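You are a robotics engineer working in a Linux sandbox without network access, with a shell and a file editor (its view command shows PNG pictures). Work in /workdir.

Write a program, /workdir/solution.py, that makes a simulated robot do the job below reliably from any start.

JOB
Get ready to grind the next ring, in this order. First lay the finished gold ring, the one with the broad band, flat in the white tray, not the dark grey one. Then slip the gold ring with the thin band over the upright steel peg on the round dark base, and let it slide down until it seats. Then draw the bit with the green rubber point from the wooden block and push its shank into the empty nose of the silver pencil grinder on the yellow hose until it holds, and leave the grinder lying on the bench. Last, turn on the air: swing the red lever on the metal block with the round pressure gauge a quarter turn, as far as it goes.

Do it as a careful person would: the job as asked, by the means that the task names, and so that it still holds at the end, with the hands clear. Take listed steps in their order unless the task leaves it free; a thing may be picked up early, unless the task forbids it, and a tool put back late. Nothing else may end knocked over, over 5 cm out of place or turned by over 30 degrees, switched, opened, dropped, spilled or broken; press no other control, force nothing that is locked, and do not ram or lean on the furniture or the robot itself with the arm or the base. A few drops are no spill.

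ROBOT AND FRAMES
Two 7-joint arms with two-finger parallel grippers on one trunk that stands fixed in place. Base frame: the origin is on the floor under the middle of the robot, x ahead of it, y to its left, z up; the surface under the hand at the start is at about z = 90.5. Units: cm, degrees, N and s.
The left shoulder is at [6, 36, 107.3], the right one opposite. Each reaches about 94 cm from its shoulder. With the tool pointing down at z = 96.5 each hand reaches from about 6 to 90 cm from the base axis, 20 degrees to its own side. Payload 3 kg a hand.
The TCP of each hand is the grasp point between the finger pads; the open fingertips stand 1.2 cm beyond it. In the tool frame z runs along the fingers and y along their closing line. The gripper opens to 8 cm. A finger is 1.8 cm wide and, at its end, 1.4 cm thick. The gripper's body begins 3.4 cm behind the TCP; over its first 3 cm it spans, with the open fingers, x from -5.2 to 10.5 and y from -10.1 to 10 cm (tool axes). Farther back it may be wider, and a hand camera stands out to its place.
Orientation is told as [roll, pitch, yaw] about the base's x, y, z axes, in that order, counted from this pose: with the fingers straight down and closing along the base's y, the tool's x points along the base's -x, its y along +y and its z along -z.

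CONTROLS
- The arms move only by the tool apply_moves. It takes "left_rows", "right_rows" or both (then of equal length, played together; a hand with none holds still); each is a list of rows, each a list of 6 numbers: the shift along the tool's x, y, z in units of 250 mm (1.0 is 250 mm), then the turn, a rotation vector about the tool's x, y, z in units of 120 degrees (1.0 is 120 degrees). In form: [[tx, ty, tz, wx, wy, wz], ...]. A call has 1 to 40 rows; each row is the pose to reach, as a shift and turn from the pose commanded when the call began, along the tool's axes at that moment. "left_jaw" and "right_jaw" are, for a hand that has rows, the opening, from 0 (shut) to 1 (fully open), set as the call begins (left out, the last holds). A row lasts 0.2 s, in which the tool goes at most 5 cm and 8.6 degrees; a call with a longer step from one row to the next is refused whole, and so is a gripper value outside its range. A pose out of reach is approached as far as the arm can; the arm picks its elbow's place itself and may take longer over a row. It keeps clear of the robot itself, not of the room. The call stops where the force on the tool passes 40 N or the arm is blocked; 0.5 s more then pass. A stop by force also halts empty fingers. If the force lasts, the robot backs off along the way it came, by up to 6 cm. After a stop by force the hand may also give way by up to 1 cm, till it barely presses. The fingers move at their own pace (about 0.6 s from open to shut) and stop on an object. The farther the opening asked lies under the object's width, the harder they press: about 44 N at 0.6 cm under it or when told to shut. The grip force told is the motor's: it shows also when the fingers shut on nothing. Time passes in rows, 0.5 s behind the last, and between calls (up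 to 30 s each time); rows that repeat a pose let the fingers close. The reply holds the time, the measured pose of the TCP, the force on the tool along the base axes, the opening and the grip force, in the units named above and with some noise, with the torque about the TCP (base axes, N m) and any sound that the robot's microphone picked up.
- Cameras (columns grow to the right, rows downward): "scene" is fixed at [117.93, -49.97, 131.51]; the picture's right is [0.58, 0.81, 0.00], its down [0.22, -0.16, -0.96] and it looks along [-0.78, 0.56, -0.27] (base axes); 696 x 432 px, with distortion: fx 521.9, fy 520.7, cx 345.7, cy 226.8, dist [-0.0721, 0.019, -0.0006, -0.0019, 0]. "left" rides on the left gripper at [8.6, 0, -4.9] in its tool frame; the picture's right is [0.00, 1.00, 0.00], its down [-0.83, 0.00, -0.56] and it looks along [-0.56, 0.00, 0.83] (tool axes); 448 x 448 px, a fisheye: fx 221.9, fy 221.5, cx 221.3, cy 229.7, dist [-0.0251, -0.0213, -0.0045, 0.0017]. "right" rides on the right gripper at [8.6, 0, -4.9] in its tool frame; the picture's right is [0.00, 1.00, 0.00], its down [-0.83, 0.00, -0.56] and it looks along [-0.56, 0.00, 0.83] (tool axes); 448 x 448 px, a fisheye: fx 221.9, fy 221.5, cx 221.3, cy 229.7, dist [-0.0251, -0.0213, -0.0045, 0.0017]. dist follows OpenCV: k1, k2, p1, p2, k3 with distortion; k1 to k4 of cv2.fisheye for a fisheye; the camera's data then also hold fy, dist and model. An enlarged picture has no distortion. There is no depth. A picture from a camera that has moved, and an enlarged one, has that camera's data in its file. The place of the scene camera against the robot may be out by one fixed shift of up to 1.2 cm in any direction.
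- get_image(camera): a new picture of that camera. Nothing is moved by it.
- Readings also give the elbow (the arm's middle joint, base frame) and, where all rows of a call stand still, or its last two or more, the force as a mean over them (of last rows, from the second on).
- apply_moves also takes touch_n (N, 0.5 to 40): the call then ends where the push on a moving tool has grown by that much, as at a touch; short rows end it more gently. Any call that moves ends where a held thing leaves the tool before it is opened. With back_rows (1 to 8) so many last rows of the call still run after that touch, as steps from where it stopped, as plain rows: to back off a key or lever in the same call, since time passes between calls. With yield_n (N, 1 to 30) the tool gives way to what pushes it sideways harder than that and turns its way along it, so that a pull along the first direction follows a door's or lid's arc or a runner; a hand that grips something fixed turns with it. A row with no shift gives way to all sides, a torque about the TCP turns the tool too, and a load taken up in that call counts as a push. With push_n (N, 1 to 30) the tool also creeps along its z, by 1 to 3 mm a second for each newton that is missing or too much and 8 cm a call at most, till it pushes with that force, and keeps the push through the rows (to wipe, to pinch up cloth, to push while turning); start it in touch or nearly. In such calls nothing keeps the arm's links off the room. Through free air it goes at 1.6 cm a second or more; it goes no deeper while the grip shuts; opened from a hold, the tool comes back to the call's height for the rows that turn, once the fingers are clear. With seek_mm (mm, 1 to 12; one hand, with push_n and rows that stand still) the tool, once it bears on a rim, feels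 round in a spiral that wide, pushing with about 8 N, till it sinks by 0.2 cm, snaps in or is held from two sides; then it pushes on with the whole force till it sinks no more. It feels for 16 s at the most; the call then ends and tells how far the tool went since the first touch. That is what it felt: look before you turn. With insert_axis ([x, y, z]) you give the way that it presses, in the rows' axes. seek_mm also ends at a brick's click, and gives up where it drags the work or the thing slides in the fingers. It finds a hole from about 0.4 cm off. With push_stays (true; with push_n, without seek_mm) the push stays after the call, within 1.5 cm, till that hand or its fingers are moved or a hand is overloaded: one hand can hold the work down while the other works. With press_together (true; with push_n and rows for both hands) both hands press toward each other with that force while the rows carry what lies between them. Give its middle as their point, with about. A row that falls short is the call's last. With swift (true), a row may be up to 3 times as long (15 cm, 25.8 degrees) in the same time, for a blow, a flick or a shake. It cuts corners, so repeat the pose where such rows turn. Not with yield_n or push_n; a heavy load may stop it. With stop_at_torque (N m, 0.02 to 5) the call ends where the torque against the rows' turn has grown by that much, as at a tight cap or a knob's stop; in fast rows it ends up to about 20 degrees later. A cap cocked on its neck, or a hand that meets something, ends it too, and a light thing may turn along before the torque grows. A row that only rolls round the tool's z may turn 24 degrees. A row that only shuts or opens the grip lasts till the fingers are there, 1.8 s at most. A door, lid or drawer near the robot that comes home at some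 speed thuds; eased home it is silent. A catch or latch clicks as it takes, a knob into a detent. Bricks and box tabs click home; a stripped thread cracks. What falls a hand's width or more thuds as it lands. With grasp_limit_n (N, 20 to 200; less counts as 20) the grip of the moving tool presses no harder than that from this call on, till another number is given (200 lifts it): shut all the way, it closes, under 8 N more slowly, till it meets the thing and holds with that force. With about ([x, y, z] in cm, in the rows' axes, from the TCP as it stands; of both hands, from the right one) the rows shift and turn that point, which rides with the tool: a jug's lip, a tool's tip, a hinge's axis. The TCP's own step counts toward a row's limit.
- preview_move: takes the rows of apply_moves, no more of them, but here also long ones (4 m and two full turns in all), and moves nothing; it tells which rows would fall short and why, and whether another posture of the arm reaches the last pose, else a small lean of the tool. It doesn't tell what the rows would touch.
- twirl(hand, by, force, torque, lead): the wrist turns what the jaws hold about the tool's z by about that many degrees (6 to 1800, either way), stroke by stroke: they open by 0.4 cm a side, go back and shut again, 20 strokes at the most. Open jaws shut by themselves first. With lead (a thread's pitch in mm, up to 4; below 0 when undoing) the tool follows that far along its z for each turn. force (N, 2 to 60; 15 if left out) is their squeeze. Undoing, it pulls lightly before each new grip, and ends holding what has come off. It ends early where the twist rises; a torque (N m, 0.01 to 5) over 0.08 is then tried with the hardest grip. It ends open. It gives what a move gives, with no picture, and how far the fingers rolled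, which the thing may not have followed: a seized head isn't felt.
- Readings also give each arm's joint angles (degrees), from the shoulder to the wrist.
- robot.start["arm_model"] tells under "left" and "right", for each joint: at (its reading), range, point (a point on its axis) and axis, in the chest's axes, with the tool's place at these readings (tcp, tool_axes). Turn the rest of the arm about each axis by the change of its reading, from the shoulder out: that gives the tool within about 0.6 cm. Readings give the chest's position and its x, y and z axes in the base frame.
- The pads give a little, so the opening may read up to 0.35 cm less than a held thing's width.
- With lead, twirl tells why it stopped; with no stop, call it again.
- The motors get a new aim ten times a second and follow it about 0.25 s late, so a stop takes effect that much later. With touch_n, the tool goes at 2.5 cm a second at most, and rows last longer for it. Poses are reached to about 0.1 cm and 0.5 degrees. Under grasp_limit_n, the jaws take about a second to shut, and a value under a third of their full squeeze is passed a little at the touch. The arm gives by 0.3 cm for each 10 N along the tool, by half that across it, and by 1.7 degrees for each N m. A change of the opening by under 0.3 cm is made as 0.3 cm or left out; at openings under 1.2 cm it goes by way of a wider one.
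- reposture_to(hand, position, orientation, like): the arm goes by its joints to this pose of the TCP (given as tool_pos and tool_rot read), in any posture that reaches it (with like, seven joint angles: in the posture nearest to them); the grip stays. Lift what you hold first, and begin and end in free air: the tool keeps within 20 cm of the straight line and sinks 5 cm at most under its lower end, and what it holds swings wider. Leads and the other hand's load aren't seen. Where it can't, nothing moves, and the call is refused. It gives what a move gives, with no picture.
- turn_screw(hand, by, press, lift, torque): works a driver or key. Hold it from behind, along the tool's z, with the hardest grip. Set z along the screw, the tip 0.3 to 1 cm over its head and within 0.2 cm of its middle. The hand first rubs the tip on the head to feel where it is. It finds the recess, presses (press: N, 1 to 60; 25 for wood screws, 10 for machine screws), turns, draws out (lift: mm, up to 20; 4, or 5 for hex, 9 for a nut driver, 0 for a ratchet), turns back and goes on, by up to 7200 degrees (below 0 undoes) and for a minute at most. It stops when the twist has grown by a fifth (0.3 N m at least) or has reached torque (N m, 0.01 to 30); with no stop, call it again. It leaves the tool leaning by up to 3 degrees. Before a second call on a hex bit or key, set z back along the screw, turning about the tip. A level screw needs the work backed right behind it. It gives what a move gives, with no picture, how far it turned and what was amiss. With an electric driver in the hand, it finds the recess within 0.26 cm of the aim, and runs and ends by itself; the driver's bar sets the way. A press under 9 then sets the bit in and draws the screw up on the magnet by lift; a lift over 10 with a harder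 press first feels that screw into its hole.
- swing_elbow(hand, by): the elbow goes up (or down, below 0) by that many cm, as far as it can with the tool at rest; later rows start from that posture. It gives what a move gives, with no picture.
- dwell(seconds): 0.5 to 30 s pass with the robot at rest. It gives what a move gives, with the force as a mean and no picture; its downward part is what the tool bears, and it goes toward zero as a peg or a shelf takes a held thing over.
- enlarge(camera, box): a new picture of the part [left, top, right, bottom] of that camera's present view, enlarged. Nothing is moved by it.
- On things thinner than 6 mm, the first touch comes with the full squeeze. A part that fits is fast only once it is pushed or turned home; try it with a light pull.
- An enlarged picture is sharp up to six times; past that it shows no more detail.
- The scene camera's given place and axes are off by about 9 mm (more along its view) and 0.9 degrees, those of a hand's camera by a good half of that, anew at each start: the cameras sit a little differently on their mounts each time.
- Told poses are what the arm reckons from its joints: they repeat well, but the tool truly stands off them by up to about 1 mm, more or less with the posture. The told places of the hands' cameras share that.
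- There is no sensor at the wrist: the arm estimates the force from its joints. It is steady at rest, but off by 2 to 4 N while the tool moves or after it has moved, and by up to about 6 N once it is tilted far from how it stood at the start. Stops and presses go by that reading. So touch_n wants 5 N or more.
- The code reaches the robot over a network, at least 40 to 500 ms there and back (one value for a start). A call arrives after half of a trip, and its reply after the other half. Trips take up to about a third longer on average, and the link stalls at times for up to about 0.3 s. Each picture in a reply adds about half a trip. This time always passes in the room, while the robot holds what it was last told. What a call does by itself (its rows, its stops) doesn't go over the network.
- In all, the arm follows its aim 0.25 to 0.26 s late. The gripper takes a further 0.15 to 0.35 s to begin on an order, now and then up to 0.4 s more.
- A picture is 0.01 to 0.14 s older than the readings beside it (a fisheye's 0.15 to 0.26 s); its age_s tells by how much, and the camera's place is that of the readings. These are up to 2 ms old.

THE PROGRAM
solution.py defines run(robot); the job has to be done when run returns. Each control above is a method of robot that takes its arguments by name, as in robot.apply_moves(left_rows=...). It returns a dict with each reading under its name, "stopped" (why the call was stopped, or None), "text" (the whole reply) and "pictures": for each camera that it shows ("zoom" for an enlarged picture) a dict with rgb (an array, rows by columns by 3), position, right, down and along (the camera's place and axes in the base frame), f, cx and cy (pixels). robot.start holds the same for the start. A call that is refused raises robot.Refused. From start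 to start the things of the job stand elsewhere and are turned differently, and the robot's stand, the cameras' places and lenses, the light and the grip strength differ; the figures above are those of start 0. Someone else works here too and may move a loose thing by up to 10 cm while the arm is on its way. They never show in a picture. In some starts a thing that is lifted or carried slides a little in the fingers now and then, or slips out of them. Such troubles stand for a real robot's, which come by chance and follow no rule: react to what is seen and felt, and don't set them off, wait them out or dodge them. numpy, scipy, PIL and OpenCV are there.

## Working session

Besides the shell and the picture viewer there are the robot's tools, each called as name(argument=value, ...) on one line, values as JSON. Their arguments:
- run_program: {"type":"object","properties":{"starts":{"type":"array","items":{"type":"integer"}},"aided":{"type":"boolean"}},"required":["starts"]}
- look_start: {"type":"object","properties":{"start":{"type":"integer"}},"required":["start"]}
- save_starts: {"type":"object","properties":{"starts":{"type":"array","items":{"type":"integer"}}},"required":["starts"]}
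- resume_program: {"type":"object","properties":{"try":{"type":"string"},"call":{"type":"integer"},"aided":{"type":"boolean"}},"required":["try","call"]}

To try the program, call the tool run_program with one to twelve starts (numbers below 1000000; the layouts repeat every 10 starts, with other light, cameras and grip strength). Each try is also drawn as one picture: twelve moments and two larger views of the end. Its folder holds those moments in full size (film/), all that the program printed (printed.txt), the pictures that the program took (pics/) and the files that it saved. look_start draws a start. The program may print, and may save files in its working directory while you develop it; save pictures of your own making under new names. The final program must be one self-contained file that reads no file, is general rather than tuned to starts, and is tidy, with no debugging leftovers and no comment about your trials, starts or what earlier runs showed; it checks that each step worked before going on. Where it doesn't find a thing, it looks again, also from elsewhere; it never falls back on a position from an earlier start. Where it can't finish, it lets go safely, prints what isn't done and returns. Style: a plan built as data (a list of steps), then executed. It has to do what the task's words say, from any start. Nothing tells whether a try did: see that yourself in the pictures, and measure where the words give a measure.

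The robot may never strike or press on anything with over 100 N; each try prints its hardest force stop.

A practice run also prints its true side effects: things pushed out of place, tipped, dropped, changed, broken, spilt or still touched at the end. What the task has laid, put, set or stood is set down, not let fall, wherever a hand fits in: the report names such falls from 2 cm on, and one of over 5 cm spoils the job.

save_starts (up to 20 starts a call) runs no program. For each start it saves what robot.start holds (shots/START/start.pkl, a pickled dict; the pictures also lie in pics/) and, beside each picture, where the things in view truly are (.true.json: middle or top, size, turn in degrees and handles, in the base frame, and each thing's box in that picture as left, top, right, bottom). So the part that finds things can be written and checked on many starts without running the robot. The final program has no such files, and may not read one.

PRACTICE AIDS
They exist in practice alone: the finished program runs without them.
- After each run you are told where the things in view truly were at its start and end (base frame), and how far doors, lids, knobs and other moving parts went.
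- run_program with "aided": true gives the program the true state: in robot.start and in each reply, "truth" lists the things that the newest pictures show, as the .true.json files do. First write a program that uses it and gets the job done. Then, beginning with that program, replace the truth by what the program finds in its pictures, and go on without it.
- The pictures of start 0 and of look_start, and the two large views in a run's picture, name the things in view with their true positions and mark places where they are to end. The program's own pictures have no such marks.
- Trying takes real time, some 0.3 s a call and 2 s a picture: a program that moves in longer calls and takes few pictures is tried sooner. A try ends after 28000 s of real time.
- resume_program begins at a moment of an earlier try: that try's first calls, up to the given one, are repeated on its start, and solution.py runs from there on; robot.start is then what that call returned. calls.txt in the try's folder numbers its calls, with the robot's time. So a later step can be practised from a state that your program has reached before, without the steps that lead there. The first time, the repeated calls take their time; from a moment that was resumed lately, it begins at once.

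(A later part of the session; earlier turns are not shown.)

```bash
cd /workdir && cat src/35_shapes.py src/40_search.py src/45_measure.py
```

```text
# ---------------------------------------------------------------- the shapes of the things (cm)

BROAD_BAND, THIN_BAND = 0.64, 0.385
PEG_BASE, PEG_HEIGHT = 1.88, 8.52
BIT_HEAD, BIT_STANDING, BIT_LENGTH = 1.68, 2.9, 4.07


def turned(origin, axis, profile, sides=32):
    """Sections of a turned part; the profile holds (distance along the axis, radius)."""
    axis, profile = unit(axis), np.array(profile, float)
    a, b = across(axis)
    angles = np.linspace(0, 2 * np.pi, sides, endpoint=False)[:, None]
    return origin + profile[:, :1, None] * axis + profile[:, 1:, None] * (np.cos(angles) * a + np.sin(angles) * b)


def ring_sections(middle, axis, band):
    angles = np.linspace(0, 2 * np.pi, 12, endpoint=False)
    squared = [np.sign(v) * np.abs(v) ** (2 / 3) for v in (np.sin(angles), np.cos(angles))]
    sections = turned(middle, axis, np.stack([band / 2 * squared[0], 0.9 + 0.097 * squared[1]], 1), 40).swapaxes(0, 1)
    return np.concatenate([sections, sections[:1]])


def block(middle, axes, half):
    corners = np.array([[[x, y, z] for y, z in ((-1, -1), (-1, 1), (1, 1), (1, -1))] for x in (-1, 1)])
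    return middle + (corners * half) @ axes.T


def finger_parts(place, axes, opening):
    return [(block(place + axes @ [0, side * (opening / 2 + 0.7), 0.2], axes, [0.9, 0.7, 1.05]), None) for side in (-1, 1)]


def tilted(axis, by):
    """An axis, leant by two small amounts square to it."""
    return unit(axis + np.asarray(by) @ across(axis))


def peg_parts(foot):
    dome = [(PEG_HEIGHT - 0.34 + 0.34 * np.sin(a), 0.27 + 0.34 * np.cos(a)) for a in np.radians([0, 30, 60, 90])]
    return [(turned(foot, UP, [(0, 3.55), (PEG_BASE - 0.15, 3.55), (PEG_BASE, 3.4)], 48), "dark"),
            (turned(foot, UP, [(PEG_BASE, 0.98), *dome]), "steel")]


def tray_parts(foot, yaw):
    angles = np.radians(np.linspace(0, 90, 5) + 90 * np.arange(4)[:, None]).ravel()
    corners = np.repeat([[1, 1], [-1, 1], [-1, -1], [1, -1]], 5, 0)
    rims = [np.c_[corners * (np.array([5.9, 3.9]) - inset) + np.c_[np.cos(angles), np.sin(angles)], np.full(20, z)]
            for inset, z in ((0.4, 0.0), (0.0, 1.5))]
    return [(foot + np.array(rims) @ spin(UP, yaw).T, "steel")]


def bit_parts(point, axis, length):
    """`point` is the tip of the green head, and `axis` runs from there down the shank."""
    return [(turned(point, axis, [(BIT_HEAD, 0.15), (length, 0.15)], 16), "steel"),
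            (turned(point, axis, [(0, 0.095), (0.69, 0.31), (BIT_HEAD, 0.31)], 24), "green")]


def nose_parts(tip, axis, length=5.0):
    """The grinder's front end; `axis` runs out of the nose."""
    return [(turned(tip, axis, [(-length, 0.8), (-2.17, 0.8), (-1.87, 0.61), (-1.4, 0.61)]), "steel"),
            (turned(tip, axis, [(-1.4, 0.775), (-0.98, 0.775), (-0.9, 0.7)]), "dark"),
            (turned(tip, axis, [(-0.9, 0.41), (0, 0.41)]), "dark")]


def grinder_parts(tip, axis):
    tail = [(-14.9, 0.5), (-14.5, 0.68), (-12.55, 0.72), (-12.5, 0.52), (-10.7, 0.8), (-10.4, 0.86), (-8.7, 0.86)]
    return [(turned(tip, axis, [(-15.6, 0.3), (-14.9, 0.3)], 16), "yellow"), (turned(tip, axis, tail, 16), "steel"),
            *nose_parts(tip, axis, 8.7)]


def lever_parts(middle, yaw):
    return [(block(middle, spin(UP, yaw), [2.83, 0.54, 0.24]), "red")]


# ---------------------------------------------------------------- searching the bench

def hoop(inner, outer):
    return lambda u, v: (np.hypot(u, v) >= inner) & (np.hypot(u, v) <= outer)


def arc(inner, outer, yaw):
    return lambda u, v: hoop(inner, outer)(u, v) & (np.abs(wrap(np.degrees(np.arctan2(v, u)) - yaw)) <= 45)


def bars(start, end, inner, outer):
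    return lambda u, v: (u >= start) & (u <= end) & (np.abs(v) >= inner) & (np.abs(v) <= outer)


def border(length, width, breadth):
    return lambda u, v: np.abs(np.maximum(np.abs(u) - length, np.abs(v) - width) - breadth / 2) <= breadth / 2


# How a thing looks from above: at which height over the bench, its reach from its origin, the headings to try, and
# its signs. A sign is a colour, a region, and the colour's shares of that region that count as worst and as best.
Pattern = namedtuple("Pattern", "height reach headings signs")
RING = Pattern(0.3, 2.3, [0], [("warm", hoop(0.65, 1.1), 0.08, 0.6), ("warm", hoop(1.5, 2.3), 0.55, 0.0),
                               ("warm", hoop(0, 0.4), 0.95, 0.45), ("brown", hoop(0, 2.3), 0.15, 0.0),
                               ("cold", hoop(0, 2.3), 0.5, 0.0), ("yellow", hoop(0, 1.1), 0.2, 0.0),
                               *[("warm", arc(0.65, 1.1, yaw), -0.06, 0.15) for yaw in (0, 90, 180, 270)]])
PEG = Pattern(1.8, 6.0, [0], [("dark", hoop(0, 3.3), 0.15, 0.7), ("dark", hoop(4.4, 6.0), 0.45, 0.0),
                              ("edge", hoop(3.2, 4.0), 0.1, 0.7), ("cold", hoop(0, 6.0), 0.25, 0.0)])
TRAY = Pattern(1.2, 11.0, range(-90, 90, 6), [("white", bars(-6.4, 6.4, 0, 4.4), 0.2, 0.9),
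                                              ("white", border(7.2, 5.2, 1.5), 0.8, 0.0),
                                              ("edge", border(6.4, 4.4, 0.8), 0.0, 0.8)])
BIT = Pattern(4.2, 2.5, [0], [("green", hoop(0, 0.4), 0.05, 0.9), ("cold", hoop(1.8, 2.5), 0.45, 0.0)])
FALLEN_BIT = BIT._replace(height=0.3)
GRINDER = Pattern(0.9, 17.0, range(0, 360, 3),
                  [("edge", bars(-14, 0, 0, 0.9), 0.3, 1.0), ("edge", bars(-14, -2, 1.6, 2.6), 1.0, 0.0),
                   ("grey", bars(-14.4, -1, 0, 0.7), 0.75, 1.0), ("yellow", bars(-16.2, -15.3, 0, 0.3), 0.1, 0.9),
                   ("yellow", bars(-14.6, -13, 0, 1.4), 0.12, 0.0)])
LEVER = Pattern(6.4, 5.0, range(0, 180, 6), [("red", bars(-2.6, 2.6, 0, 0.4), 0.3, 1.0),
                                             ("red", border(3.3, 1.0, 1.2), 0.2, 0.0)])
CLEARING = Pattern(0.0, 12.0, [0], [("edge", hoop(0, 6), 0.5, 0.0), ("grey", hoop(0, 9), 0.8, 1.0),
                                    ("dark", hoop(0, 12), 0.25, 0.0), ("white", hoop(0, 9), 0.6, 0.0)])


def chart(views, plan):
    """The tones on a plan, each cell drawn mostly from the nearest camera that shows it."""
    total, weights = 0.0, 1e-9
    for view in views:
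        colours, shown = plan.draw(view)
        weight = (shown * (30 / np.linalg.norm(plan.points - view.eye, axis=-1)) ** 8)[..., None]
        total, weights = total + (tones(colours) - view.cast) * weight, weights + weight
    return total / weights


def search(pattern, views, middle, half, count=1):
    """The likeliest (place, heading) pairs of a pattern within `half` of a point on the bench, best first."""
    cell = float(np.clip(pattern.reach / 30, 0.12, 0.25))
    plan = Plan(middle, np.add(half, pattern.reach), cell, middle[2] + pattern.height)
    tone = blur(chart(views, plan), 0.7)
    layers = {colour: tint(colour, tone) for colour, *_ in pattern.signs}
    reach = int(pattern.reach / cell)
    x, y = np.mgrid[-reach:reach + 1, -reach:reach + 1] * cell
    scores = np.ones((len(pattern.headings), *plan.shape), np.float32)
    for score, (cos, sin, _) in zip(scores, map(along, pattern.headings)):
        for colour, region, worst, best in pattern.signs:
            kernel = np.float32(region(x * cos + y * sin, y * cos - x * sin))
            score *= ramp(cv2.filter2D(layers[colour], -1, kernel / kernel.sum()), worst, best)
    best = np.where((np.abs(plan.points - middle)[..., :2] <= half).all(-1), scores.max(0), 0)
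    found = []
    while len(found) < count and best.max() > 0.12:
        cell_at = np.unravel_index(best.argmax(), best.shape)
        found.append((plan.points[cell_at], pattern.headings[scores[(..., *cell_at)].argmax()]))
        best[np.linalg.norm(plan.points - plan.points[cell_at], axis=-1) < max(2.0, pattern.reach / 2)] = 0
    return found


# ---------------------------------------------------------------- measuring the things
# Each of these starts from a guess, and gives None where the pictures don't show the thing near it.

Ring = namedtuple("Ring", "middle axis band")
Rod = namedtuple("Rod", "tip axis")
Placed = namedtuple("Placed", "place yaw")


def pixels_for(length, view, point):
    return length * view.focal[0] / np.linalg.norm(point - view.eye)


def best_of(fits, enough, plenty=0.97):
    """The best supported of these (result, support) pairs, if it has enough; the first with plenty ends the search."""
    best, most = None, enough
    for result, support in fits:
        if support > most:
            best, most = result, support
        if most > plenty:
            break
    return best


def around(point, step):
    """A point and its neighbours on the level, nearest first."""
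    shifts = sorted(((x, y, 0) for x in (0, -1, 1) for y in (0, -1, 1)), key=np.linalg.norm)
    return point + step * np.array(shifts)


def measure_ring(view, feet, axis=UP, hidden=(), shift=0.3, rise=0.15, tilt=0.02):
    """The gold ring whose lower face lies about at one of these places."""
    def ring(x):
        return Ring(x[:3] + axis * x[3] / 2, tilted(axis, x[4:]), x[3])

    def fit(foot):
        x = [*foot, BROAD_BAND, 0, 0]
        for reach in (0.6 * max(shift, rise), 0.08):
            x, support = fit_outline(lambda x: [(ring_sections(*ring(x)), "gold"), *hidden], x,
                                     [shift, shift, rise, 0.05, tilt, tilt], [view], pixels_for(reach, view, foot))
        return ring(x), support

    return best_of(map(fit, feet), 0.6)


def same_band(ring, band):
    return abs(ring.band - band) < abs(ring.band - (BROAD_BAND + THIN_BAND - band))


def stub_heading(view, ring):
    """Which way the ring's casting stub points; if it doesn't show beside the band, it is in line with the view."""
    headings = np.arange(0, 360, 4)
    points = ring.middle + np.array([[along(h) * radius for radius in (1.08, 1.12, 1.16)] for h in headings])
    band = grown(silhouette(view, ring_sections(*ring)), 3).astype(np.float32)
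    gold = (view.tint("gold", points) * (1 - lookup(band, view.project(points)))).mean(1)
    score = gold + np.roll(gold, 1)
    return float(headings[score.argmax()]) if score.max() > 0.5 else heading(ring.middle - view.eye)


def measure_peg(view, foot, hidden):
    return best_of((fit_outline(lambda x: [*peg_parts(x), *hidden], start, [0.7, 0.7, 0.2], [view],
                                pixels_for(0.5, view, foot)) for start in around(foot, 1.5)[:5]), 0.7)


def measure_tray(view, foot, yaw):
    x = best_of((fit_outline(lambda x: tray_parts(x[:3], x[3]), [*start, yaw], [0.6, 0.6, 0.04, 4], [view],
                             pixels_for(0.5, view, foot)) for start in around(foot, 1.6)), 0.85)
    return None if x is None else Placed(x[:3], x[3])


def green_spot(views):
    """Where the rays to the largest green patch of each picture cross."""
    squares, sums = np.zeros((3, 3)), np.zeros(3)
    for view in views:
        green = shrunk(tint("green", tones(blur(view.rgb, 1.5)) - view.cast) > 0.6, 2)
        count, _, stats, middles = cv2.connectedComponentsWithStats(np.uint8(green))
        if count < 2:
            return None
        ray = view.rays(middles[1 + stats[1:, cv2.CC_STAT_AREA].argmax()])
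        square = np.eye(3) - np.outer(ray, ray)
        squares, sums = squares + square, sums + square @ view.eye
    return np.linalg.solve(squares, sums)


def measure_bit(views, middle, axes, length, shift, tilt):
    """The bit whose green head lies about at `middle`, with `length` of it in sight about along one of these axes."""
    def fit(axis):
        x, support = fit_outline(lambda x: bit_parts(x[:3], tilted(axis, x[3:]), length),
                                 [*(middle - axis * 0.95), 0, 0], [shift] * 3 + list(tilt), views,
                                 pixels_for(max(shift, 0.2), views[0], middle))
        return Rod(x[:3], tilted(axis, x[3:])), support

    return best_of(map(fit, axes), 0.6)


def window(image, rows, columns, cell):
    """For each pixel, the mean over a box that reaches so far from it (cm, from and to) along rows and columns."""
    reach = int(np.abs([rows, columns]).max() / cell) + 1
    steps = np.arange(-reach, reach + 1) * cell
    kernel = np.outer(*[(steps >= low - cell / 2) & (steps <= high + cell / 2) for low, high in (rows, columns)])
    return cv2.filter2D(image, -1, np.float32(kernel / kernel.sum()), borderType=cv2.BORDER_REPLICATE)


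def bit_marks(view, bit):
    """Rays to the point, the shoulder and the shank's end of a bit that lies about like this one, if they show."""
    cell = 0.0125
    lengths, widths = np.arange(-1.2, 5.6, cell), np.arange(-0.5, 0.5, cell)
    strip = bit.tip + lengths[:, None, None] * bit.axis + widths[:, None] * SIDEWAYS

    def mean(image, rows, columns):
        return window(image, rows, columns, cell)

    green = view.tint("green", strip)
    step = mean(green, (0, 0.15), (-0.05, 0.05)) - mean(green, (-0.15, 0), (-0.05, 0.05))
    head = [mean(green, (0.2, 1.4), (-0.2, 0.2)) - mean(green, (-0.8, -0.1), (-0.1, 0.1)) + step,
            mean(green, (-1.0, -0.2), (-0.3, 0.3)) - step]
    point, shoulder = (np.unravel_index(score.argmax(), score.shape) for score in head)

    # The shank is smooth from the shoulder on, so the first edge across it is its end, whatever lies behind.
    slopes = np.linalg.norm(np.gradient(blur(tones(view.sample(strip)[0]), 1.5), axis=(0, 1)), axis=-1)
    crosswise, lengthwise = np.log1p(np.minimum(slopes, 0.06) / 0.01)
    flanks = sum(weight * mean(lengthwise, (0.3, 2.0), (at - 0.01, at + 0.01))[shoulder[0]]
                 for at, weight in ((-0.22, -1), (-0.14, 1), (0.14, 1), (0.22, -1)))
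    column = np.where(np.abs(widths - widths[shoulder[1]]) < 0.12, flanks, -9).argmax()
    edges = mean(crosswise, (0, 0), (-0.1, 0.1))[:, column]
    rows = np.flatnonzero(np.abs(lengths - lengths[point[0]] - BIT_LENGTH) < 0.5)
    firsts = np.array([edges[row] - edges[row - 60:row - 7].max() for row in rows])
    if min(score.max() for score in head) < 1.2 or firsts.max(initial=0) < 0.5:
        return None
    return unit([strip[point], strip[shoulder], strip[rows[firsts.argmax()], column]] - view.eye)


def measure_held_bit(view, bit):
    """The bit between the fingers; it and the view are in the tool's frame. The pads hide the head's sides, so the
    bit's length has to tell how far it is from the camera."""
    rays, slant = bit_marks(view, bit), np.degrees(np.arctan2(bit.axis[0], bit.axis[2]))
    if rays is None:
        return None

    def misses(x):
        outward, _, axis = spin(SIDEWAYS, x[3]).T
        radii = [-0.095, 0.31, 0.15] * np.sign(rays @ axis)
        rims = x[:3] + np.outer([0, BIT_HEAD, BIT_LENGTH], axis) + np.outer(radii, outward)
        off = np.cross(rims - view.eye, rays) / [[0.015], [0.04], [0.015]]
        return np.r_[off[:, 1], off[2, [0, 2]], (x[3] - slant) / 4, (x[:3] - bit.tip) @ outward / 0.12]

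    fit = least_squares(misses, [*bit.tip, slant])
    return Rod(fit.x[:3], spin(SIDEWAYS, fit.x[3])[:, 2]) if fit.cost < 8 else None


def measure_grinder(view, tip, yaw):
    """The lying grinder's nose. Of the guess, the place where the hose begins is the surest part."""
    def nose(x):
        axis = tilted(along(yaw), x[3:])
        return Rod(tip + spin(UP, yaw) @ x[:3] + 14.9 * (axis - along(yaw)), axis)

    def fit(aside, turn):
        x, support = fit_outline(lambda x: grinder_parts(*nose(x)), [0, aside, 0, turn, 0], [0.25, 0.4, 0.15, 0.04, 0.015],
                                 [view], pixels_for(0.3, view, tip))
        return nose(x), support

    return best_of((fit(aside, turn) for aside in (0, 0.5, -0.5) for turn in (0, 0.05, -0.05)), 0.7, plenty=0.9)


def measure_nose(view, guesses):
    def fit(nose):
        x, support = fit_outline(lambda x: nose_parts(x[:3], tilted(nose.axis, x[3:])), [*nose.tip, 0, 0],
                                 [0.3, 0.3, 0.3, 0.04, 0.04], [view], pixels_for(0.22, view, nose.tip))
        return Rod(x[:3], tilted(nose.axis, x[3:])), support

    return best_of(map(fit, guesses), 0.55)


def bare_shank(view, nose):
    """How much shank shows between the nose and a green head in line with it."""
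    lengths, side = np.arange(0.2, 3.0, 0.02), unit(np.cross(nose.axis, nose.tip - view.eye))
    line = nose.tip + lengths[:, None, None] * nose.axis + np.linspace(-0.15, 0.15, 5)[:, None] * side
    running = np.cumsum(view.tint("green", line).mean(1) - 0.5)
    return lengths[running.argmin()] if running[running.argmin():].max() - running.min() > 8 else np.inf


def measure_lever(view, middle, yaw):
    """The lever's pivot, told by the bare screw on it, and the way it points from there."""
    x, support = fit_outline(lambda x: lever_parts(x[:3], x[3]), [*middle, yaw], [0.7, 0.7, 0.2, 6], [view],
                             pixels_for(0.6, view, middle))
    ends = [Placed(x[:3] - along(way) * 2.1, way) for way in (x[3], x[3] + 180)]
    reds = [view.tint("red", Plan(end.place, 0.2, 0.05, x[2] + 0.3).points).mean() for end in ends]
    return ends[int(np.argmin(reds))] if support > 0.75 and abs(reds[0] - reds[1]) > 0.2 else None
```

```bash
cd /workdir && cat src/50_hand.py; cat dev/build.sh dev/x_dropbit.py dev/x_bitonly.py dev/dbg2.py dev/lg.sh dev/ov.py
```

```text
# ---------------------------------------------------------------- the hands

CAMERA_AXES = np.array([[0.0, 1.0, 0.0], [-0.827, 0.0, -0.5622], [-0.5622, 0.0, 0.827]])
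STILL = [[0.0] * 6] * 3
CLEAR = 12.3  # over the bench, the height of a TCP whose fingers pass over the peg and the gauge
WIDTHS = {"ring": (1.75, 2.35), "bit": (0.35, 0.75), "grinder": (1.25, 1.75), "fallen thing": (0.1, 4.3)}

# Parts of the bench that a hand can come down on, by their middle and half size.
Area = namedtuple("Area", "middle half")
NEAR_PART, FAR_PART, RIGHT_PART = Area((50, 19), (21, 41)), Area((83, 11), (12, 20)), Area((62, -20), (24, 20))
OPEN_PART = Area((50, 24), (8, 16))

# For each hand: where it waits, the spot that it learns its camera's mount from, and the places and leans from which
# that camera overlooks its side of the bench.
Beat = namedtuple("Beat", "rest spot stations")
BEATS = {"left": Beat((52, 34, 112), (53, 21), [((44, 44, 116), -10), ((44, 20, 116), -10), ((44, -2, 116), -10),
                                                ((68, 8, 116), 5), ((64, 36, 116), 5)]),
         "right": Beat((42, -42, 122), (52, -16), [((50, -12, 116), -5), ((62, -16, 116), 8)])}
OTHER_STANDPOINTS = [(0, 0, 0), (4, 6, -2), (-4, -3, 1)]
# The (yaw, lean, roll) of the tool and the camera's distance for the pictures that show how the camera is mounted.
MOUNT_POSES = [((-70, 0, 0), 24), ((-30, -30, 0), 22), ((0, -5, 22), 25), ((0, -15, 0), 32), ((0, 12, 0), 26),
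               ((0, -5, -22), 25), ((70, 0, 0), 24)]


def pinching(point, axes):
    """The TCP's place at which the lowest edge of the fingertips is on this point."""
    return point - axes @ [np.clip(-3 * axes[2, 0], -0.9, 0.9), 0, 1.2]


class Hand:
    """One arm with its gripper and camera."""

    def __init__(self, robot, side, readings):
        self.robot, self.side, self.readings, self.beat = robot, side, readings, BEATS[side]
        self.lens = robot.start["pictures"][side]
        self.eye = self.to_tool(self.lens["position"])
        self.mount, self.cast, self.bench = None, 0.0, BENCH_Z
        self.overview, self.surveys = [], 0
        self.load, self.taken_at = None, None

    def reading(self, name):
        return np.array(self.readings[f"{self.side}_{name}"], float)

    @property
    def place(self):
        return self.reading("tool_pos")

    @property
    def axes(self):
        return Rotation.from_euler("xyz", self.reading("tool_rot"), degrees=True).as_matrix() @ FINGERS_DOWN

    @property
    def width(self):
        return float(self.reading("width"))

    def to_tool(self, points):
        return (np.asarray(points, float) - self.place) @ self.axes

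    def from_tool(self, points):
        return self.place + np.asarray(points, float) @ self.axes.T

    def over(self, point, height):
        """The point at this height over the bench."""
        return at_height(point, self.bench + height)

    def rows(self, places, axes=None, stride=4.0, turn=7.5):
        """Rows along straight lines through these places, turning to `axes` on the way to the first."""
        swing = Rotation.from_matrix(np.eye(3) if axes is None else self.axes.T @ axes).as_rotvec(degrees=True)
        rows, start = [], np.zeros(6)
        for goal in (np.r_[self.to_tool(place), swing] for place in places):
            count = int(np.ceil(max(1, np.linalg.norm((goal - start)[:3]) / stride, np.linalg.norm((goal - start)[3:]) / turn)))
            rows += (np.linspace(start, goal, count + 1)[1:] / np.repeat([25, 120], 3)).tolist()
            start = goal
        return rows

    def play(self, rows, opening=None, **options):
        options[f"{self.side}_rows"] = rows
        if opening is not None:
            options[f"{self.side}_jaw"] = opening / 8
        reply = self.robot.apply_moves(**options)
        self.readings.update(reply)
        return reply

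    def move(self, place, axes=None, stride=4.0, turn=7.5, **options):
        """A straight move; returns why it stopped early, if it did."""
        rows = self.rows([place], axes, stride, turn)
        for _ in range(len(rows) // 39):
            stopped = self.play(rows[:39], **options)["stopped"]
            if stopped:
                return stopped
            rows = self.rows([place], axes, stride, turn)
        return self.play(rows[:39] + rows[:39][-1:], **options)["stopped"]

    def go(self, place, axes=None, within=0.6, **options):
        """A straight move that has to arrive."""
        stopped = self.move(place, axes, **options)
        require(not stopped, f"the {self.side} hand stopped: {stopped}")
        require(np.linalg.norm(self.place - place) < within, f"the {self.side} hand can't reach {np.round(place)}")

    def settle(self, place, axes=None, **options):
        for _ in range(3):
            self.go(place, axes, **options)
            if np.linalg.norm(self.place - place) < 0.05:
                break

    def feel(self, place, touch=8.0, stride=0.4):
        """Creeps towards a place; returns whether it touched something on the way."""
        return bool(self.move(place, stride=stride, touch_n=touch))

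    def touch_down(self, place):
        """Comes down till it touches, which is expected about at this place."""
        if not self.feel(place + UP * 0.7):
            self.feel(place - UP * 0.9, touch=5.0, stride=0.09)

    def rise(self):
        if self.place[2] < self.bench + CLEAR - 0.3:
            self.go(self.over(self.place, CLEAR), within=1.5, stride=2.0)

    def travel(self, place, axes=None, **options):
        """To a place in the free air above the bench, by way of a clear height."""
        self.rise()
        if axes is not None and abs(heading(-axes[:, 0]) - heading(-self.axes[:, 0])) > 170:
            self.go(self.place, facing(), within=5.0)
        self.go(place, axes, within=5.0, stride=2.5 if self.load else 4.0, **options)

    def park(self):
        if apart(self.place, self.beat.rest) > 1:
            self.rise()
            if self.place[2] < self.beat.rest[2] + 5:
                self.move(self.place - self.axes[:, 2] * 6, stride=2.5)
            self.travel(np.array(self.beat.rest, float), facing())

    def holds(self, thing):
        return self.load == thing and WIDTHS[thing][0] < self.width < WIDTHS[thing][1]

    def take(self, thing):
        self.play(STILL, 0.0)
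        self.load, self.taken_at = thing, (self.place, self.axes)
        require(self.holds(thing), f"the fingers didn't close on the {thing}")

    def pinch(self, point, axes, opening):
        """Brings the open fingers down around a point on a surface; returns whether their tips got down to it."""
        place = pinching(point, axes)
        self.travel(self.over(place, CLEAR), axes, opening=opening)
        if not self.feel(place + UP * 2.5, stride=0.5):
            self.touch_down(place)
        return self.place[2] < place[2] + 0.3

    def release(self):
        self.play(STILL, self.width + 1.3)
        self.load = None

    def set_down(self, place, axes):
        """Lowers the load, from above, till it is borne about where this pose puts it, and lets go."""
        self.travel(self.over(place, CLEAR), axes, turn=5.0)
        self.touch_down(place)
        held = self.holds(self.load)
        self.release()
        self.rise()
        return held

    def put_back(self):
        """Leaves the hand empty, with whatever it still holds set down where it was taken."""
        if self.load and self.width > 0.1:
            self.set_down(*self.taken_at)
        self.load = None

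    def take_picture(self, box=None):
        if box is None:
            picture = self.robot.get_image(camera=self.side)["pictures"][self.side]
        else:
            picture = self.robot.enlarge(camera=self.side, box=box)["pictures"]["zoom"]
        return View({**picture, "position": self.from_tool(self.eye)}, self.mount, self.cast)

    def look(self, point, radius):
        """An enlarged picture of what lies within `radius` of a point."""
        right, down, ahead = CAMERA_AXES @ self.axes.T
        whole = View({**self.lens, "position": self.from_tool(self.eye), "right": right, "down": down, "along": ahead}, self.mount)
        half = int(np.clip(whole.focal[0] * np.arctan2(radius, np.linalg.norm(point - whole.eye)), 24, 125))
        u, v = np.clip(np.round(whole.project(point)), half, len(whole.rgb) - half).astype(int).tolist()
        return self.take_picture([u - half, v - half, u + half, v + half])

    def calibrate(self):
        """Learns how the camera sits on the hand, the bench's height and its tone, from several looks at one spot."""
        spot, pictures = self.over(self.beat.spot, 0), []
        for angles, distance in MOUNT_POSES:
            axes = facing(*angles)
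            ray = unit(CAMERA_AXES[2] - 0.14 * CAMERA_AXES[1])
            self.travel(spot - axes @ (self.eye + ray * distance), axes)
            pictures.append(self.take_picture([106, 85, 336, 315]).picture)
        self.mount, self.bench = fit_mount(pictures, spot)
        self.cast = bench_tone([View(picture, self.mount) for picture in pictures], spot)

    def survey(self):
        """Overlooks the hand's side of the bench, each time from other standpoints."""
        shift, views = OTHER_STANDPOINTS[self.surveys % len(OTHER_STANDPOINTS)], []
        self.surveys += 1
        for station, lean in self.beat.stations:
            self.travel(np.add(station, shift, dtype=float), facing(0, lean))
            views.append(self.take_picture())
        self.overview = views

    def likely(self, pattern, area, count=1):
        """Where the last survey shows a pattern in a part of the bench."""
        if not self.overview:
            self.survey()
        return search(pattern, self.overview, self.over(area.middle, 0), np.array(area.half), count)

    def find(self, name, patterns, areas, confirm, count=2):
        """What `confirm` makes of the first likely place at which it sees the thing from close by."""
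        for _ in OTHER_STANDPOINTS:
            for area, pattern in product(areas, patterns):
                for place, yaw in self.likely(pattern, area, count):
                    found = confirm(place, yaw)
                    if found is not None:
                        return found
            self.overview = []
        raise Setback(f"the {name} can't be found")

    def spot(self, pattern, point, radius, play):
        """A close look at a point, and the pattern's place and heading within `play` of it, if it shows there."""
        view = self.look(point, radius)
        for place, yaw in search(pattern, [view], self.over(point, 0), play):
            return view, place, yaw
        return view, None, None


#!/bin/bash
# dev/build.sh [extra dev files]  -> debug build;   dev/build.sh final -> clean build
cd /workdir; if [ "$1" = final ]; then cat src/[0-9]*.py > solution.py; else cat src/[0-9]*.py "$@" dev/dbg2.py > solution.py; fi; python3 -m py_compile solution.py; wc -l solution.py


# ---- dev: let the bit fall somewhere, then carry on
def _drop(job):
    h=job.left; r=np.random.default_rng(int(abs(h.lens['f'])*1000))
    p=h.over(job.lever.place+[r.uniform(-18,4),r.uniform(26,55),0],r.uniform(11,19))
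    h.go(p,facing(r.uniform(-30,30),r.uniform(-10,20),r.uniform(-55,0))); h.release(); say('DROP',p); job.regroup(); job.dropped=True
PLAN[1:3]=[Step('drop',[(Job.find_air_block,),(Job.take_bit,),(_drop,)],lambda j:hasattr(j,'dropped'))]
del PLAN[-1]
_fb=Job.find_bore
def _fb2(job,axes):
    try: _fb(job,axes)
    finally: say('   DEPTH %.2f'%job.last_depth)
Job.find_bore=_fb2


# ---- dev: only the bit and the grinder; log the depths
_fb=Job.find_bore
def _fb2(job,axes):
    try: _fb(job,axes)
    finally: say('   DEPTH %.2f'%job.last_depth)
Job.find_bore=_fb2
del PLAN[-1],PLAN[1:3]


# ---- dev only
import pickle,functools,sys
_F=open('dbg.txt','w'); _N=[0]; _K=[0]
def say(*a): print(*a,file=_F,flush=True)
np.set_printoptions(suppress=True,precision=2,linewidth=250)
class Spy:
    def __init__(s,robot): s._r=robot; s.start=robot.start; s.Refused=robot.Refused; s.truth={}; s.last={}
    def __getattr__(s,n):
        def call(**kw):
            rep=getattr(s._r,n)(**kw); _N[0]+=1
            if n not in('get_image','enlarge','preview_move'):
                hs=[h for h in('left','right') if h+'_rows' in kw or kw.get('hand')==h] or ['left','right']
                say(_N[0],hs[0][0].upper(),{k:(np.round(v,2).tolist() if 'rows' not in k or k=='back_rows' else len(v)) for k,v in kw.items() if k!='hand'},*[f"{rep[h+'_tool_pos']} {rep[h+'_tool_rot']} F{rep[h+'_wrist_force']} w{rep[h+'_width']}" for h in hs],rep['stopped'] or '',rep.get('heard',''),'t',rep['time_s'])
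            else: say(_N[0],n,kw)
            if 'seek_mm' in kw: say('   TEXT',rep['text'][:900].replace('\n',' | '),[k for k in rep if not k.startswith(('left','right'))])
            for t in rep.get('truth') or []:
                if 'centre' in t and t['name'] in('rough ring','broad cast ring','green rubber point','pencil air grinder','white ring tray'):
                    k=(t['centre'],t.get('tilt'))
                    if s.last.get(t['name'])!=k: say('      T',t['name'],*k)
                    s.last[t['name']]=k
            return rep
        return call
def _short(v):
    if isinstance(v,View): return 'view'
    if isinstance(v,(tuple,list)): return '('+' '.join(map(_short,v))+')'
    return f'{v:.2f}' if isinstance(v,float) else str(v)
def _log(f):
    @functools.wraps(f)
    def g(*a,**k):
        r=f(*a,**k); say('   ',f.__name__,_short(r)); return r
    return g
for _n in 'search measure_ring stub_heading measure_peg measure_tray green_spot measure_bit measure_held_bit measure_grinder measure_nose bare_shank measure_lever fit_mount'.split(): globals()[_n]=_log(globals()[_n])
_fit=fit_outline; _FITS=[]
def fit_outline(shape,start,spread,views,coarsest=12.0):
    x,q=_fit(shape,start,spread,views,coarsest); _F.write(f' q{q:.2f}')
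    for v in views: _FITS.append((getattr(v,'n',0),q,shape(x)))
    return x,q
_take=Hand.take_picture; _VIEWS={}
def _tp(self,box=None):
    v=_take(self,box); v.n=_N[0]; _VIEWS[v.n]=dict(pic=v.picture,mount=self.mount,cast=self.cast,place=self.place,axes=self.axes,width=self.width,side=self.side,bench=self.bench); return v
Hand.take_picture=_tp
_init=Setback.__init__
def _sb(self,*a): _init(self,*a); say('!!!',*a)
Setback.__init__=_sb
_run=run
def run(robot):
    spy=Spy(robot)
    try: _run(spy)
    finally: pickle.dump((_VIEWS,_FITS),open('views.pkl','wb'))
#!/bin/bash
# dev/lg.sh run from-pattern nlines : compact log
sed -n "/$2/,\$p" runs/$1/dbg.txt | grep -v 'get_image' | sed -E "s/'(left|right)_rows': //; s/'(left|right)_jaw'/jaw/; s/ t [0-9.]+$//; s/stopped in row [0-9]+ \((left|right) hand\): the force on the tool changed.*/TOUCH/; s/\{'camera': '(.)[a-z]+', 'box.*/\1/; s/( q[0-9.]+){8,}/ q../" | cut -c1-${4:-150} | head -${3:-60}
# dev/ov.py rundir n1,n2,.. or a-b  [cols size]: pictures with best fit overlay
exec(open('dev/env.py').read())
def views(d):
    V,F=pickle.load(open(d+'/views.pkl','rb'))
    for n,x in V.items(): x['view']=View(x['pic'],x['mount'],x['cast']); x['fits']=[f for f in F if f[0]==n]
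    return V
if __name__=='__main__':
    V=views(sys.argv[1]); ns=[]
    for p in sys.argv[2].split(','):
        a=list(map(int,p.split('-'))); ns+=[n for n in V if a[0]<=n<=a[-1]]
    items=[]
    for n in ns:
        x=V[n]; f=max(x['fits'],key=lambda f:f[1]) if x['fits'] else None
        items.append((f'{n} {f[1]:.2f}',overlay(x['view'],f[2])) if f else (n,x['view'].rgb))
    sheet(items,cols=int(sys.argv[3]) if len(sys.argv)>3 else 5,size=int(sys.argv[4]) if len(sys.argv)>4 else 300)
```

```bash
cd /workdir && ls runs | tail -20; grep -n '!!!\|DROP\|DEPTH' runs/028_start58/dbg.txt | head -40; echo; grep -n '!!!\|DROP\|DEPTH' runs/028_start60/dbg.txt runs/028_start62/dbg.txt runs/028_start54/dbg.txt | head -40
```

```text
025_start57
025_start58
025_start59
025_start60
025_start61
025_start62
025_start63
026_start51
026_start53
026_start54
027_start31
027_start52
027_start54
027_start55
028_start54
028_start56
028_start57
028_start58
028_start60
028_start62
87:DROP [ 63.74   4.37 103.27]
179:!!! the shank didn't meet the nose
180:   DEPTH -0.04
207:!!! the shank didn't meet the nose
208:   DEPTH -0.04
244:!!! the shank didn't meet the nose
245:   DEPTH -0.09
293:!!! the shank didn't meet the nose
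294:   DEPTH -0.11
323:!!! the shank didn't meet the nose
324:   DEPTH -0.11
359:!!! the shank didn't meet the nose
360:   DEPTH -0.14
389:!!! the shank didn't meet the nose
390:   DEPTH -0.14
414:!!! the shank didn't meet the nose
415:   DEPTH -0.14
441:!!! the shank didn't meet the nose
442:   DEPTH -0.14
471:!!! the shank didn't meet the nose
472:   DEPTH -0.14

runs/028_start60/dbg.txt:84:DROP [ 68.68   9.38 103.31]
runs/028_start60/dbg.txt:223:   DEPTH 0.24
runs/028_start62/dbg.txt:86:DROP [ 73.7    9.39 103.14]
runs/028_start62/dbg.txt:210:   DEPTH 0.37
runs/028_start54/dbg.txt:87:DROP [ 68.74   4.3  103.2 ]
runs/028_start54/dbg.txt:135:!!! the left hand stopped: stopped in row 7 (left hand): the held thing left the tool; the commanded pose is now the measured one
runs/028_start54/dbg.txt:223:!!! the bit has slipped out
runs/028_start54/dbg.txt:347:   DEPTH 0.25
```

```bash
cd /workdir && sed -n '88,245p' runs/028_start58/dbg.txt | grep -v get_image | sed -E "s/'(left|right)_rows': //; s/ t [0-9.]+$//; s/stopped in row [0-9]+ \((left|right) hand\): the force on the tool changed.*/TOUCH/; s/\{'camera': '(.)[a-z]+', 'box.*/\1/; s/( q[0-9.]+){8,}/ q../" | cut -c1-170
```

```text
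68 L {14} [47.88, 50.01, 114.04] [0.1, 9.8, 0.1] F[1.5, -0.5, -0.3] w1.86  
70 L {8} [48.0, 25.88, 114.03] [0.2, 9.9, 0.1] F[0.4, -0.4, 0.3] w1.86  
72 L {7} [47.98, 4.03, 114.06] [0.0, 10.4, 0.2] F[1.0, 0.1, -0.1] w1.86  
74 L {8} [72.02, 14.01, 114.02] [-0.3, -5.3, -0.1] F[0.5, -0.9, -1.3] w1.86  
76 L {9} [68.06, 41.93, 114.09] [0.0, -4.9, -0.3] F[0.8, -0.9, -1.6] w1.86  
    search ()
    search ()
    search (([68.98 12.7  94.73] 0))
78 L {9, 'left_jaw': 0.31} [66.32, 13.76, 102.95] [0.2, -15.0, -55.2] F[0.0, 0.0, -1.7] w2.46  
79 enlarge l
80 L {11, 'left_jaw': 0.31} [66.14, 13.78, 103.08] [0.0, -15.0, 14.8] F[-0.4, -2.1, -2.1] w2.46  
81 enlarge l
    green_spot [69.89 12.59 90.95]
82 L {11, 'left_jaw': 0.31} [67.11, 13.61, 102.99] [-0.4, -15.0, -55.5] F[0.0, -0.1, -1.2] w2.46  
83 enlarge l
84 L {11, 'left_jaw': 0.31} [67.06, 13.56, 103.04] [0.0, -15.1, 14.8] F[0.2, -1.2, -1.7] w2.46  
85 enlarge l
    green_spot [69.97 12.59 90.87]
 q..    measure_bit ([70.08 13.55 90.85] [-0.09 -1.   -0.01])
    search (([37.2   2.   92.33] 0))
    search (([48.25 33.25 91.73] 24))
86 L {11, 'left_jaw': 0.2} [70.01, 12.73, 102.86] [-0.3, -0.1, 85.0] F[0.0, -0.9, -0.6] w1.55  
87 L {'touch_n': 8.0, 19} [69.93, 12.66, 94.23] [-0.3, -0.1, 84.9] F[0.0, 0.6, -0.2] w1.55  
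88 L {'touch_n': 8.0, 6} [69.99, 12.67, 92.46] [-0.3, -0.1, 84.9] F[1.0, -0.3, -0.5] w1.55  
89 L {'touch_n': 5.0, 20} [70.07, 12.65, 91.93] [-0.7, 0.2, 84.9] F[0.8, -0.2, 1.0] w1.55 TOUCH
90 L {3, 'left_jaw': 0.0} [70.02, 12.64, 91.94] [-0.5, -0.1, 84.9] F[0.7, 0.5, 2.4] w0.52  
      T green rubber point [69.9, 11.4, 91.0] 90
91 L {8} [70.06, 12.63, 104.73] [-0.1, -0.2, 84.9] F[0.6, -0.3, -1.8] w0.52  
      T green rubber point [69.9, 11.4, 103.8] 90
92 L {4} [70.04, 12.6, 110.71] [-0.1, -0.2, 84.9] F[1.3, -0.5, -1.9] w0.52  
      T green rubber point [70.0, 11.4, 109.8] 90
93 L {13} [52.04, 34.07, 111.98] [0.0, -0.1, -0.1] F[1.6, -0.5, -1.5] w0.52  
      T green rubber point [50.9, 34.0, 111.0] 90
94 R {11} [54.02, -6.02, 113.94] [0.0, 4.9, -0.1] F[-1.0, -1.6, 0.9] w7.99  
      T green rubber point [50.9, 34.0, 111.1] 90
96 R {5} [66.05, -10.02, 113.97] [0.1, -7.6, 0.0] F[1.9, -1.3, 1.1] w7.99  
      T green rubber point [50.9, 33.9, 111.1] 90
      T green rubber point [50.9, 34.0, 111.1] 90
    search (([ 64.86 -10.8   91.4 ] 357))
98 R {5, 'right_jaw': 0.42} [60.06, -10.53, 106.55] [0.1, 14.7, -2.8] F[1.8, -0.9, 2.3] w3.39  
99 enlarge r
    search (([ 64.86 -10.8   91.4 ] 357))
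 q0.92    measure_grinder ([ 65.25 -10.57  91.33] [ 1.   -0.04 -0.01])
100 R {5} [58.45, -10.28, 95.52] [-0.3, 0.1, -2.6] F[-1.0, -1.1, 1.1] w3.39  
101 R {'touch_n': 8.0, 9} [58.46, -10.38, 92.39] [-0.3, 0.1, -2.6] F[1.0, -1.9, 0.6] w3.39  
102 R {'touch_n': 5.0, 19} [58.47, -10.26, 91.73] [0.0, 0.0, -2.5] F[1.4, -1.8, -1.3] w3.39 TOUCH
103 R {2} [58.48, -10.36, 91.84] [-0.1, 0.0, -2.6] F[1.1, -1.9, -1.6] w3.39  
104 R {3, 'right_jaw': 0.0} [58.48, -10.36, 91.83] [-0.1, 0.0, -2.6] F[0.9, -2.3, -1.6] w1.48  
      T pencil air grinder [57.5, -10.3, 91.5] 89
105 R {5} [58.42, -10.33, 97.86] [-0.1, -0.1, -2.6] F[0.3, -1.0, -1.9] w1.48  
      T pencil air grinder [57.5, -10.3, 97.5] 88
106 R {13} [53.17, -6.06, 106.45] [57.8, 0.2, 0.1] F[-1.5, -0.7, 1.2] w1.48  
      T pencil air grinder [52.2, -5.7, 106.2] 90
      T green rubber point [50.9, 33.9, 111.1] 90
107 L {14} [66.59, 0.06, 110.07] [-55.1, 0.7, 0.5] F[2.3, -0.7, -0.9] w0.52  
      T pencil air grinder [52.2, -5.7, 106.3] 90
      T green rubber point [65.4, -1.0, 109.4] 89
108 L {5} [66.59, -4.89, 106.6] [-55.1, 0.7, 0.5] F[2.4, -1.2, 0.1] w0.52  
      T green rubber point [65.4, -5.9, 105.9] 89
109 enlarge l
 q0.98    measure_nose ([ 59.67  -5.81 106.31] [1.   0.01 0.03])
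110 L {3} [64.07, -5.0, 106.95] [-55.2, -2.0, 0.5] F[1.7, -2.2, 0.3] w0.52  
      T green rubber point [62.9, -6.0, 106.2] 87
111 L {2} [64.0, -5.11, 106.94] [-55.2, -2.0, 0.0] F[1.6, -2.0, 0.9] w0.52  
      T green rubber point [62.8, -6.1, 106.2] 87
112 enlarge l
 q0.66    measure_nose ([ 59.7   -5.87 106.28] [ 1.   -0.03  0.01])
113 L {3} [63.36, -5.1, 106.81] [-55.2, -2.0, 0.5] F[1.2, -0.4, -0.2] w0.52  
      T green rubber point [62.2, -6.1, 106.1] 87
114 L {2} [63.38, -5.2, 106.89] [-55.3, -1.5, 0.5] F[1.6, -0.8, -0.1] w0.52  
      T green rubber point [62.2, -6.2, 106.2] 87
115 L {2} [63.3, -5.1, 106.9] [-55.2, -2.0, 0.0] F[2.4, -1.0, 1.2] w0.52  
      T pencil air grinder [52.2, -5.7, 106.2] 90
      T green rubber point [62.1, -6.1, 106.2] 87
116 L {'touch_n': 6.0, 16} [62.69, -5.02, 106.91] [-55.2, -2.1, 0.3] F[3.3, -1.2, -0.4] w0.52 TOUCH
      T pencil air grinder [52.0, -5.6, 106.2] 90
      T green rubber point [61.5, -6.0, 106.1] 87
117 L {3} [63.69, -5.15, 106.9] [-55.2, -2.1, 0.3] F[2.9, -0.8, 1.4] w0.52  
      T green rubber point [62.5, -6.2, 106.2] 87
118 L {3} [63.17, -5.19, 106.79] [-55.2, -1.6, 0.3] F[1.9, -2.0, 0.9] w0.52  
      T green rubber point [62.0, -6.2, 106.1] 87
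119 L {'touch_n': 6.0, 16} [61.59, -5.11, 106.79] [-55.2, -1.7, 0.4] F[6.2, -0.7, 0.7] w0.52  
      T pencil air grinder [51.9, -5.5, 106.2] 90
      T green rubber point [60.4, -6.1, 106.0] 87
!!! the shank didn't meet the nose
   DEPTH -0.04
120 L {5} [64.45, -5.27, 106.8] [-55.2, -1.6, 0.3] F[2.4, -0.9, 0.6] w0.52  
      T pencil air grinder [52.0, -5.6, 106.2] 90
      T green rubber point [63.3, -6.3, 106.1] 87
121 R {2} [53.11, -6.06, 106.53] [58.2, 0.3, -0.2] F[-1.5, -0.7, -0.4] w1.48  
      T pencil air grinder [52.2, -5.7, 106.3] 90
122 L {4} [66.47, -0.53, 110.3] [-55.2, -0.7, -2.2] F[2.8, -0.2, 0.3] w0.52  
      T green rubber point [65.3, -1.5, 109.6] 88
123 L {5} [66.35, -5.45, 106.95] [-55.2, -0.7, -2.2] F[1.8, -1.4, 0.3] w0.52  
      T green rubber point [65.1, -6.4, 106.2] 88
124 enlarge l
 q..    measure_nose ([ 59.63  -6.01 106.27] [ 1.   -0.05 -0.  ])
125 L {3} [64.04, -5.51, 106.7] [-55.2, -0.2, -2.7] F[2.0, -1.0, 1.6] w0.52  
      T green rubber point [62.8, -6.5, 106.0] 89
126 L {2} [64.07, -5.5, 106.8] [-55.3, 0.3, -2.7] F[2.3, -0.7, -0.1] w0.52  
      T green rubber point [62.8, -6.5, 106.1] 89
127 L {2} [63.95, -5.51, 106.8] [-55.2, -0.2, -2.7] F[2.0, -1.2, 0.3] w0.52  
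      T green rubber point [62.7, -6.5, 106.1] 89
128 enlarge l
 q0.69    measure_nose ([ 59.62  -5.91 106.34] [ 1.   -0.03  0.02])
129 L {3} [63.39, -5.36, 106.85] [-55.3, 0.4, -3.2] F[2.6, -1.3, 0.6] w0.52  
      T green rubber point [62.2, -6.3, 106.1] 89
130 L {2} [63.28, -5.37, 106.83] [-55.3, -0.2, -2.7] F[3.1, -1.9, -0.1] w0.52  
      T green rubber point [62.0, -6.3, 106.1] 89
131 L {'touch_n': 6.0, 16} [61.74, -5.28, 106.8] [-55.3, -0.3, -2.5] F[6.0, -2.7, -1.5] w0.52  
      T pencil air grinder [52.0, -5.6, 106.3] 90
      T green rubber point [60.5, -6.2, 106.1] 88
!!! the shank didn't meet the nose
   DEPTH -0.04
132 L {5} [64.6, -5.38, 106.85] [-55.3, -0.1, -2.7] F[0.9, -1.4, 1.3] w0.52  
      T pencil air grinder [52.2, -5.7, 106.3] 90
      T green rubber point [63.4, -6.3, 106.1] 89
133 R {2} [53.13, -6.05, 106.53] [57.7, -0.3, 0.3] F[-2.0, -0.7, 0.2] w1.48  
      T pencil air grinder [52.2, -5.7, 106.3] 89
134 L {4} [66.28, -0.37, 110.48] [-55.2, -1.5, -1.3] F[2.1, -1.9, 0.9] w0.52  
      T pencil air grinder [52.1, -5.7, 106.3] 89
      T green rubber point [65.1, -1.4, 109.7] 87
135 L {4} [66.32, -5.27, 107.05] [-55.2, -1.5, -1.3] F[1.7, -1.2, 0.1] w0.52  
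      T green rubber point [65.1, -6.3, 106.3] 87
136 enlarge l
      T green rubber point [65.1, -6.2, 106.3] 87
 q0.97 q0.97 q0.98    measure_nose ([ 59.59  -5.9  106.35] [ 1.   -0.02  0.03])
137 L {3} [63.99, -5.23, 107.0] [-54.8, -1.5, -0.8] F[1.7, -0.1, 0.4] w0.52  
      T green rubber point [62.8, -6.2, 106.2] 87
138 L {2} [63.98, -5.26, 107.0] [-55.3, -1.6, -1.3] F[1.6, -1.9, 0.1] w0.52  
      T green rubber point [62.8, -6.3, 106.2] 87
139 enlarge l
 q0.67    measure_nose ([ 59.6   -5.85 106.38] [ 1.   -0.03  0.03])
140 L {3} [63.2, -5.17, 106.92] [-55.3, -1.5, -0.8] F[2.3, -0.9, 1.1] w0.52  
      T green rubber point [62.0, -6.2, 106.2] 87
141 L {2} [63.34, -5.31, 106.97] [-55.3, -1.5, -0.8] F[2.7, -0.4, 0.4] w0.52  
      T green rubber point [62.2, -6.3, 106.2] 87
142 L {2} [63.22, -5.19, 107.02] [-54.8, -1.5, -1.4] F[1.9, -2.0, 0.5] w0.52  
      T green rubber point [62.1, -6.2, 106.3] 87
143 L {'touch_n': 6.0, 16} [62.62, -5.08, 107.04] [-54.8, -2.0, -1.2] F[2.8, -0.9, 0.4] w0.52 TOUCH
      T pencil air grinder [51.9, -5.6, 106.2] 89
      T green rubber point [61.5, -6.1, 106.3] 87
144 L {3} [63.57, -5.18, 106.98] [-54.8, -1.9, -1.2] F[1.5, -1.8, 2.1] w0.52  
      T green rubber point [62.4, -6.2, 106.2] 87
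145 L {3} [63.06, -5.29, 106.93] [-55.3, -1.5, -1.2] F[1.7, -0.3, 0.4] w0.52  
      T green rubber point [61.9, -6.3, 106.2] 87
146 L {'touch_n': 6.0, 16} [61.5, -5.18, 106.91] [-55.3, -1.6, -1.0] F[5.9, -1.6, 0.7] w0.52  
      T pencil air grinder [51.8, -5.6, 106.2] 89
      T green rubber point [60.3, -6.2, 106.2] 87
!!! the shank didn't meet the nose
   DEPTH -0.09
```

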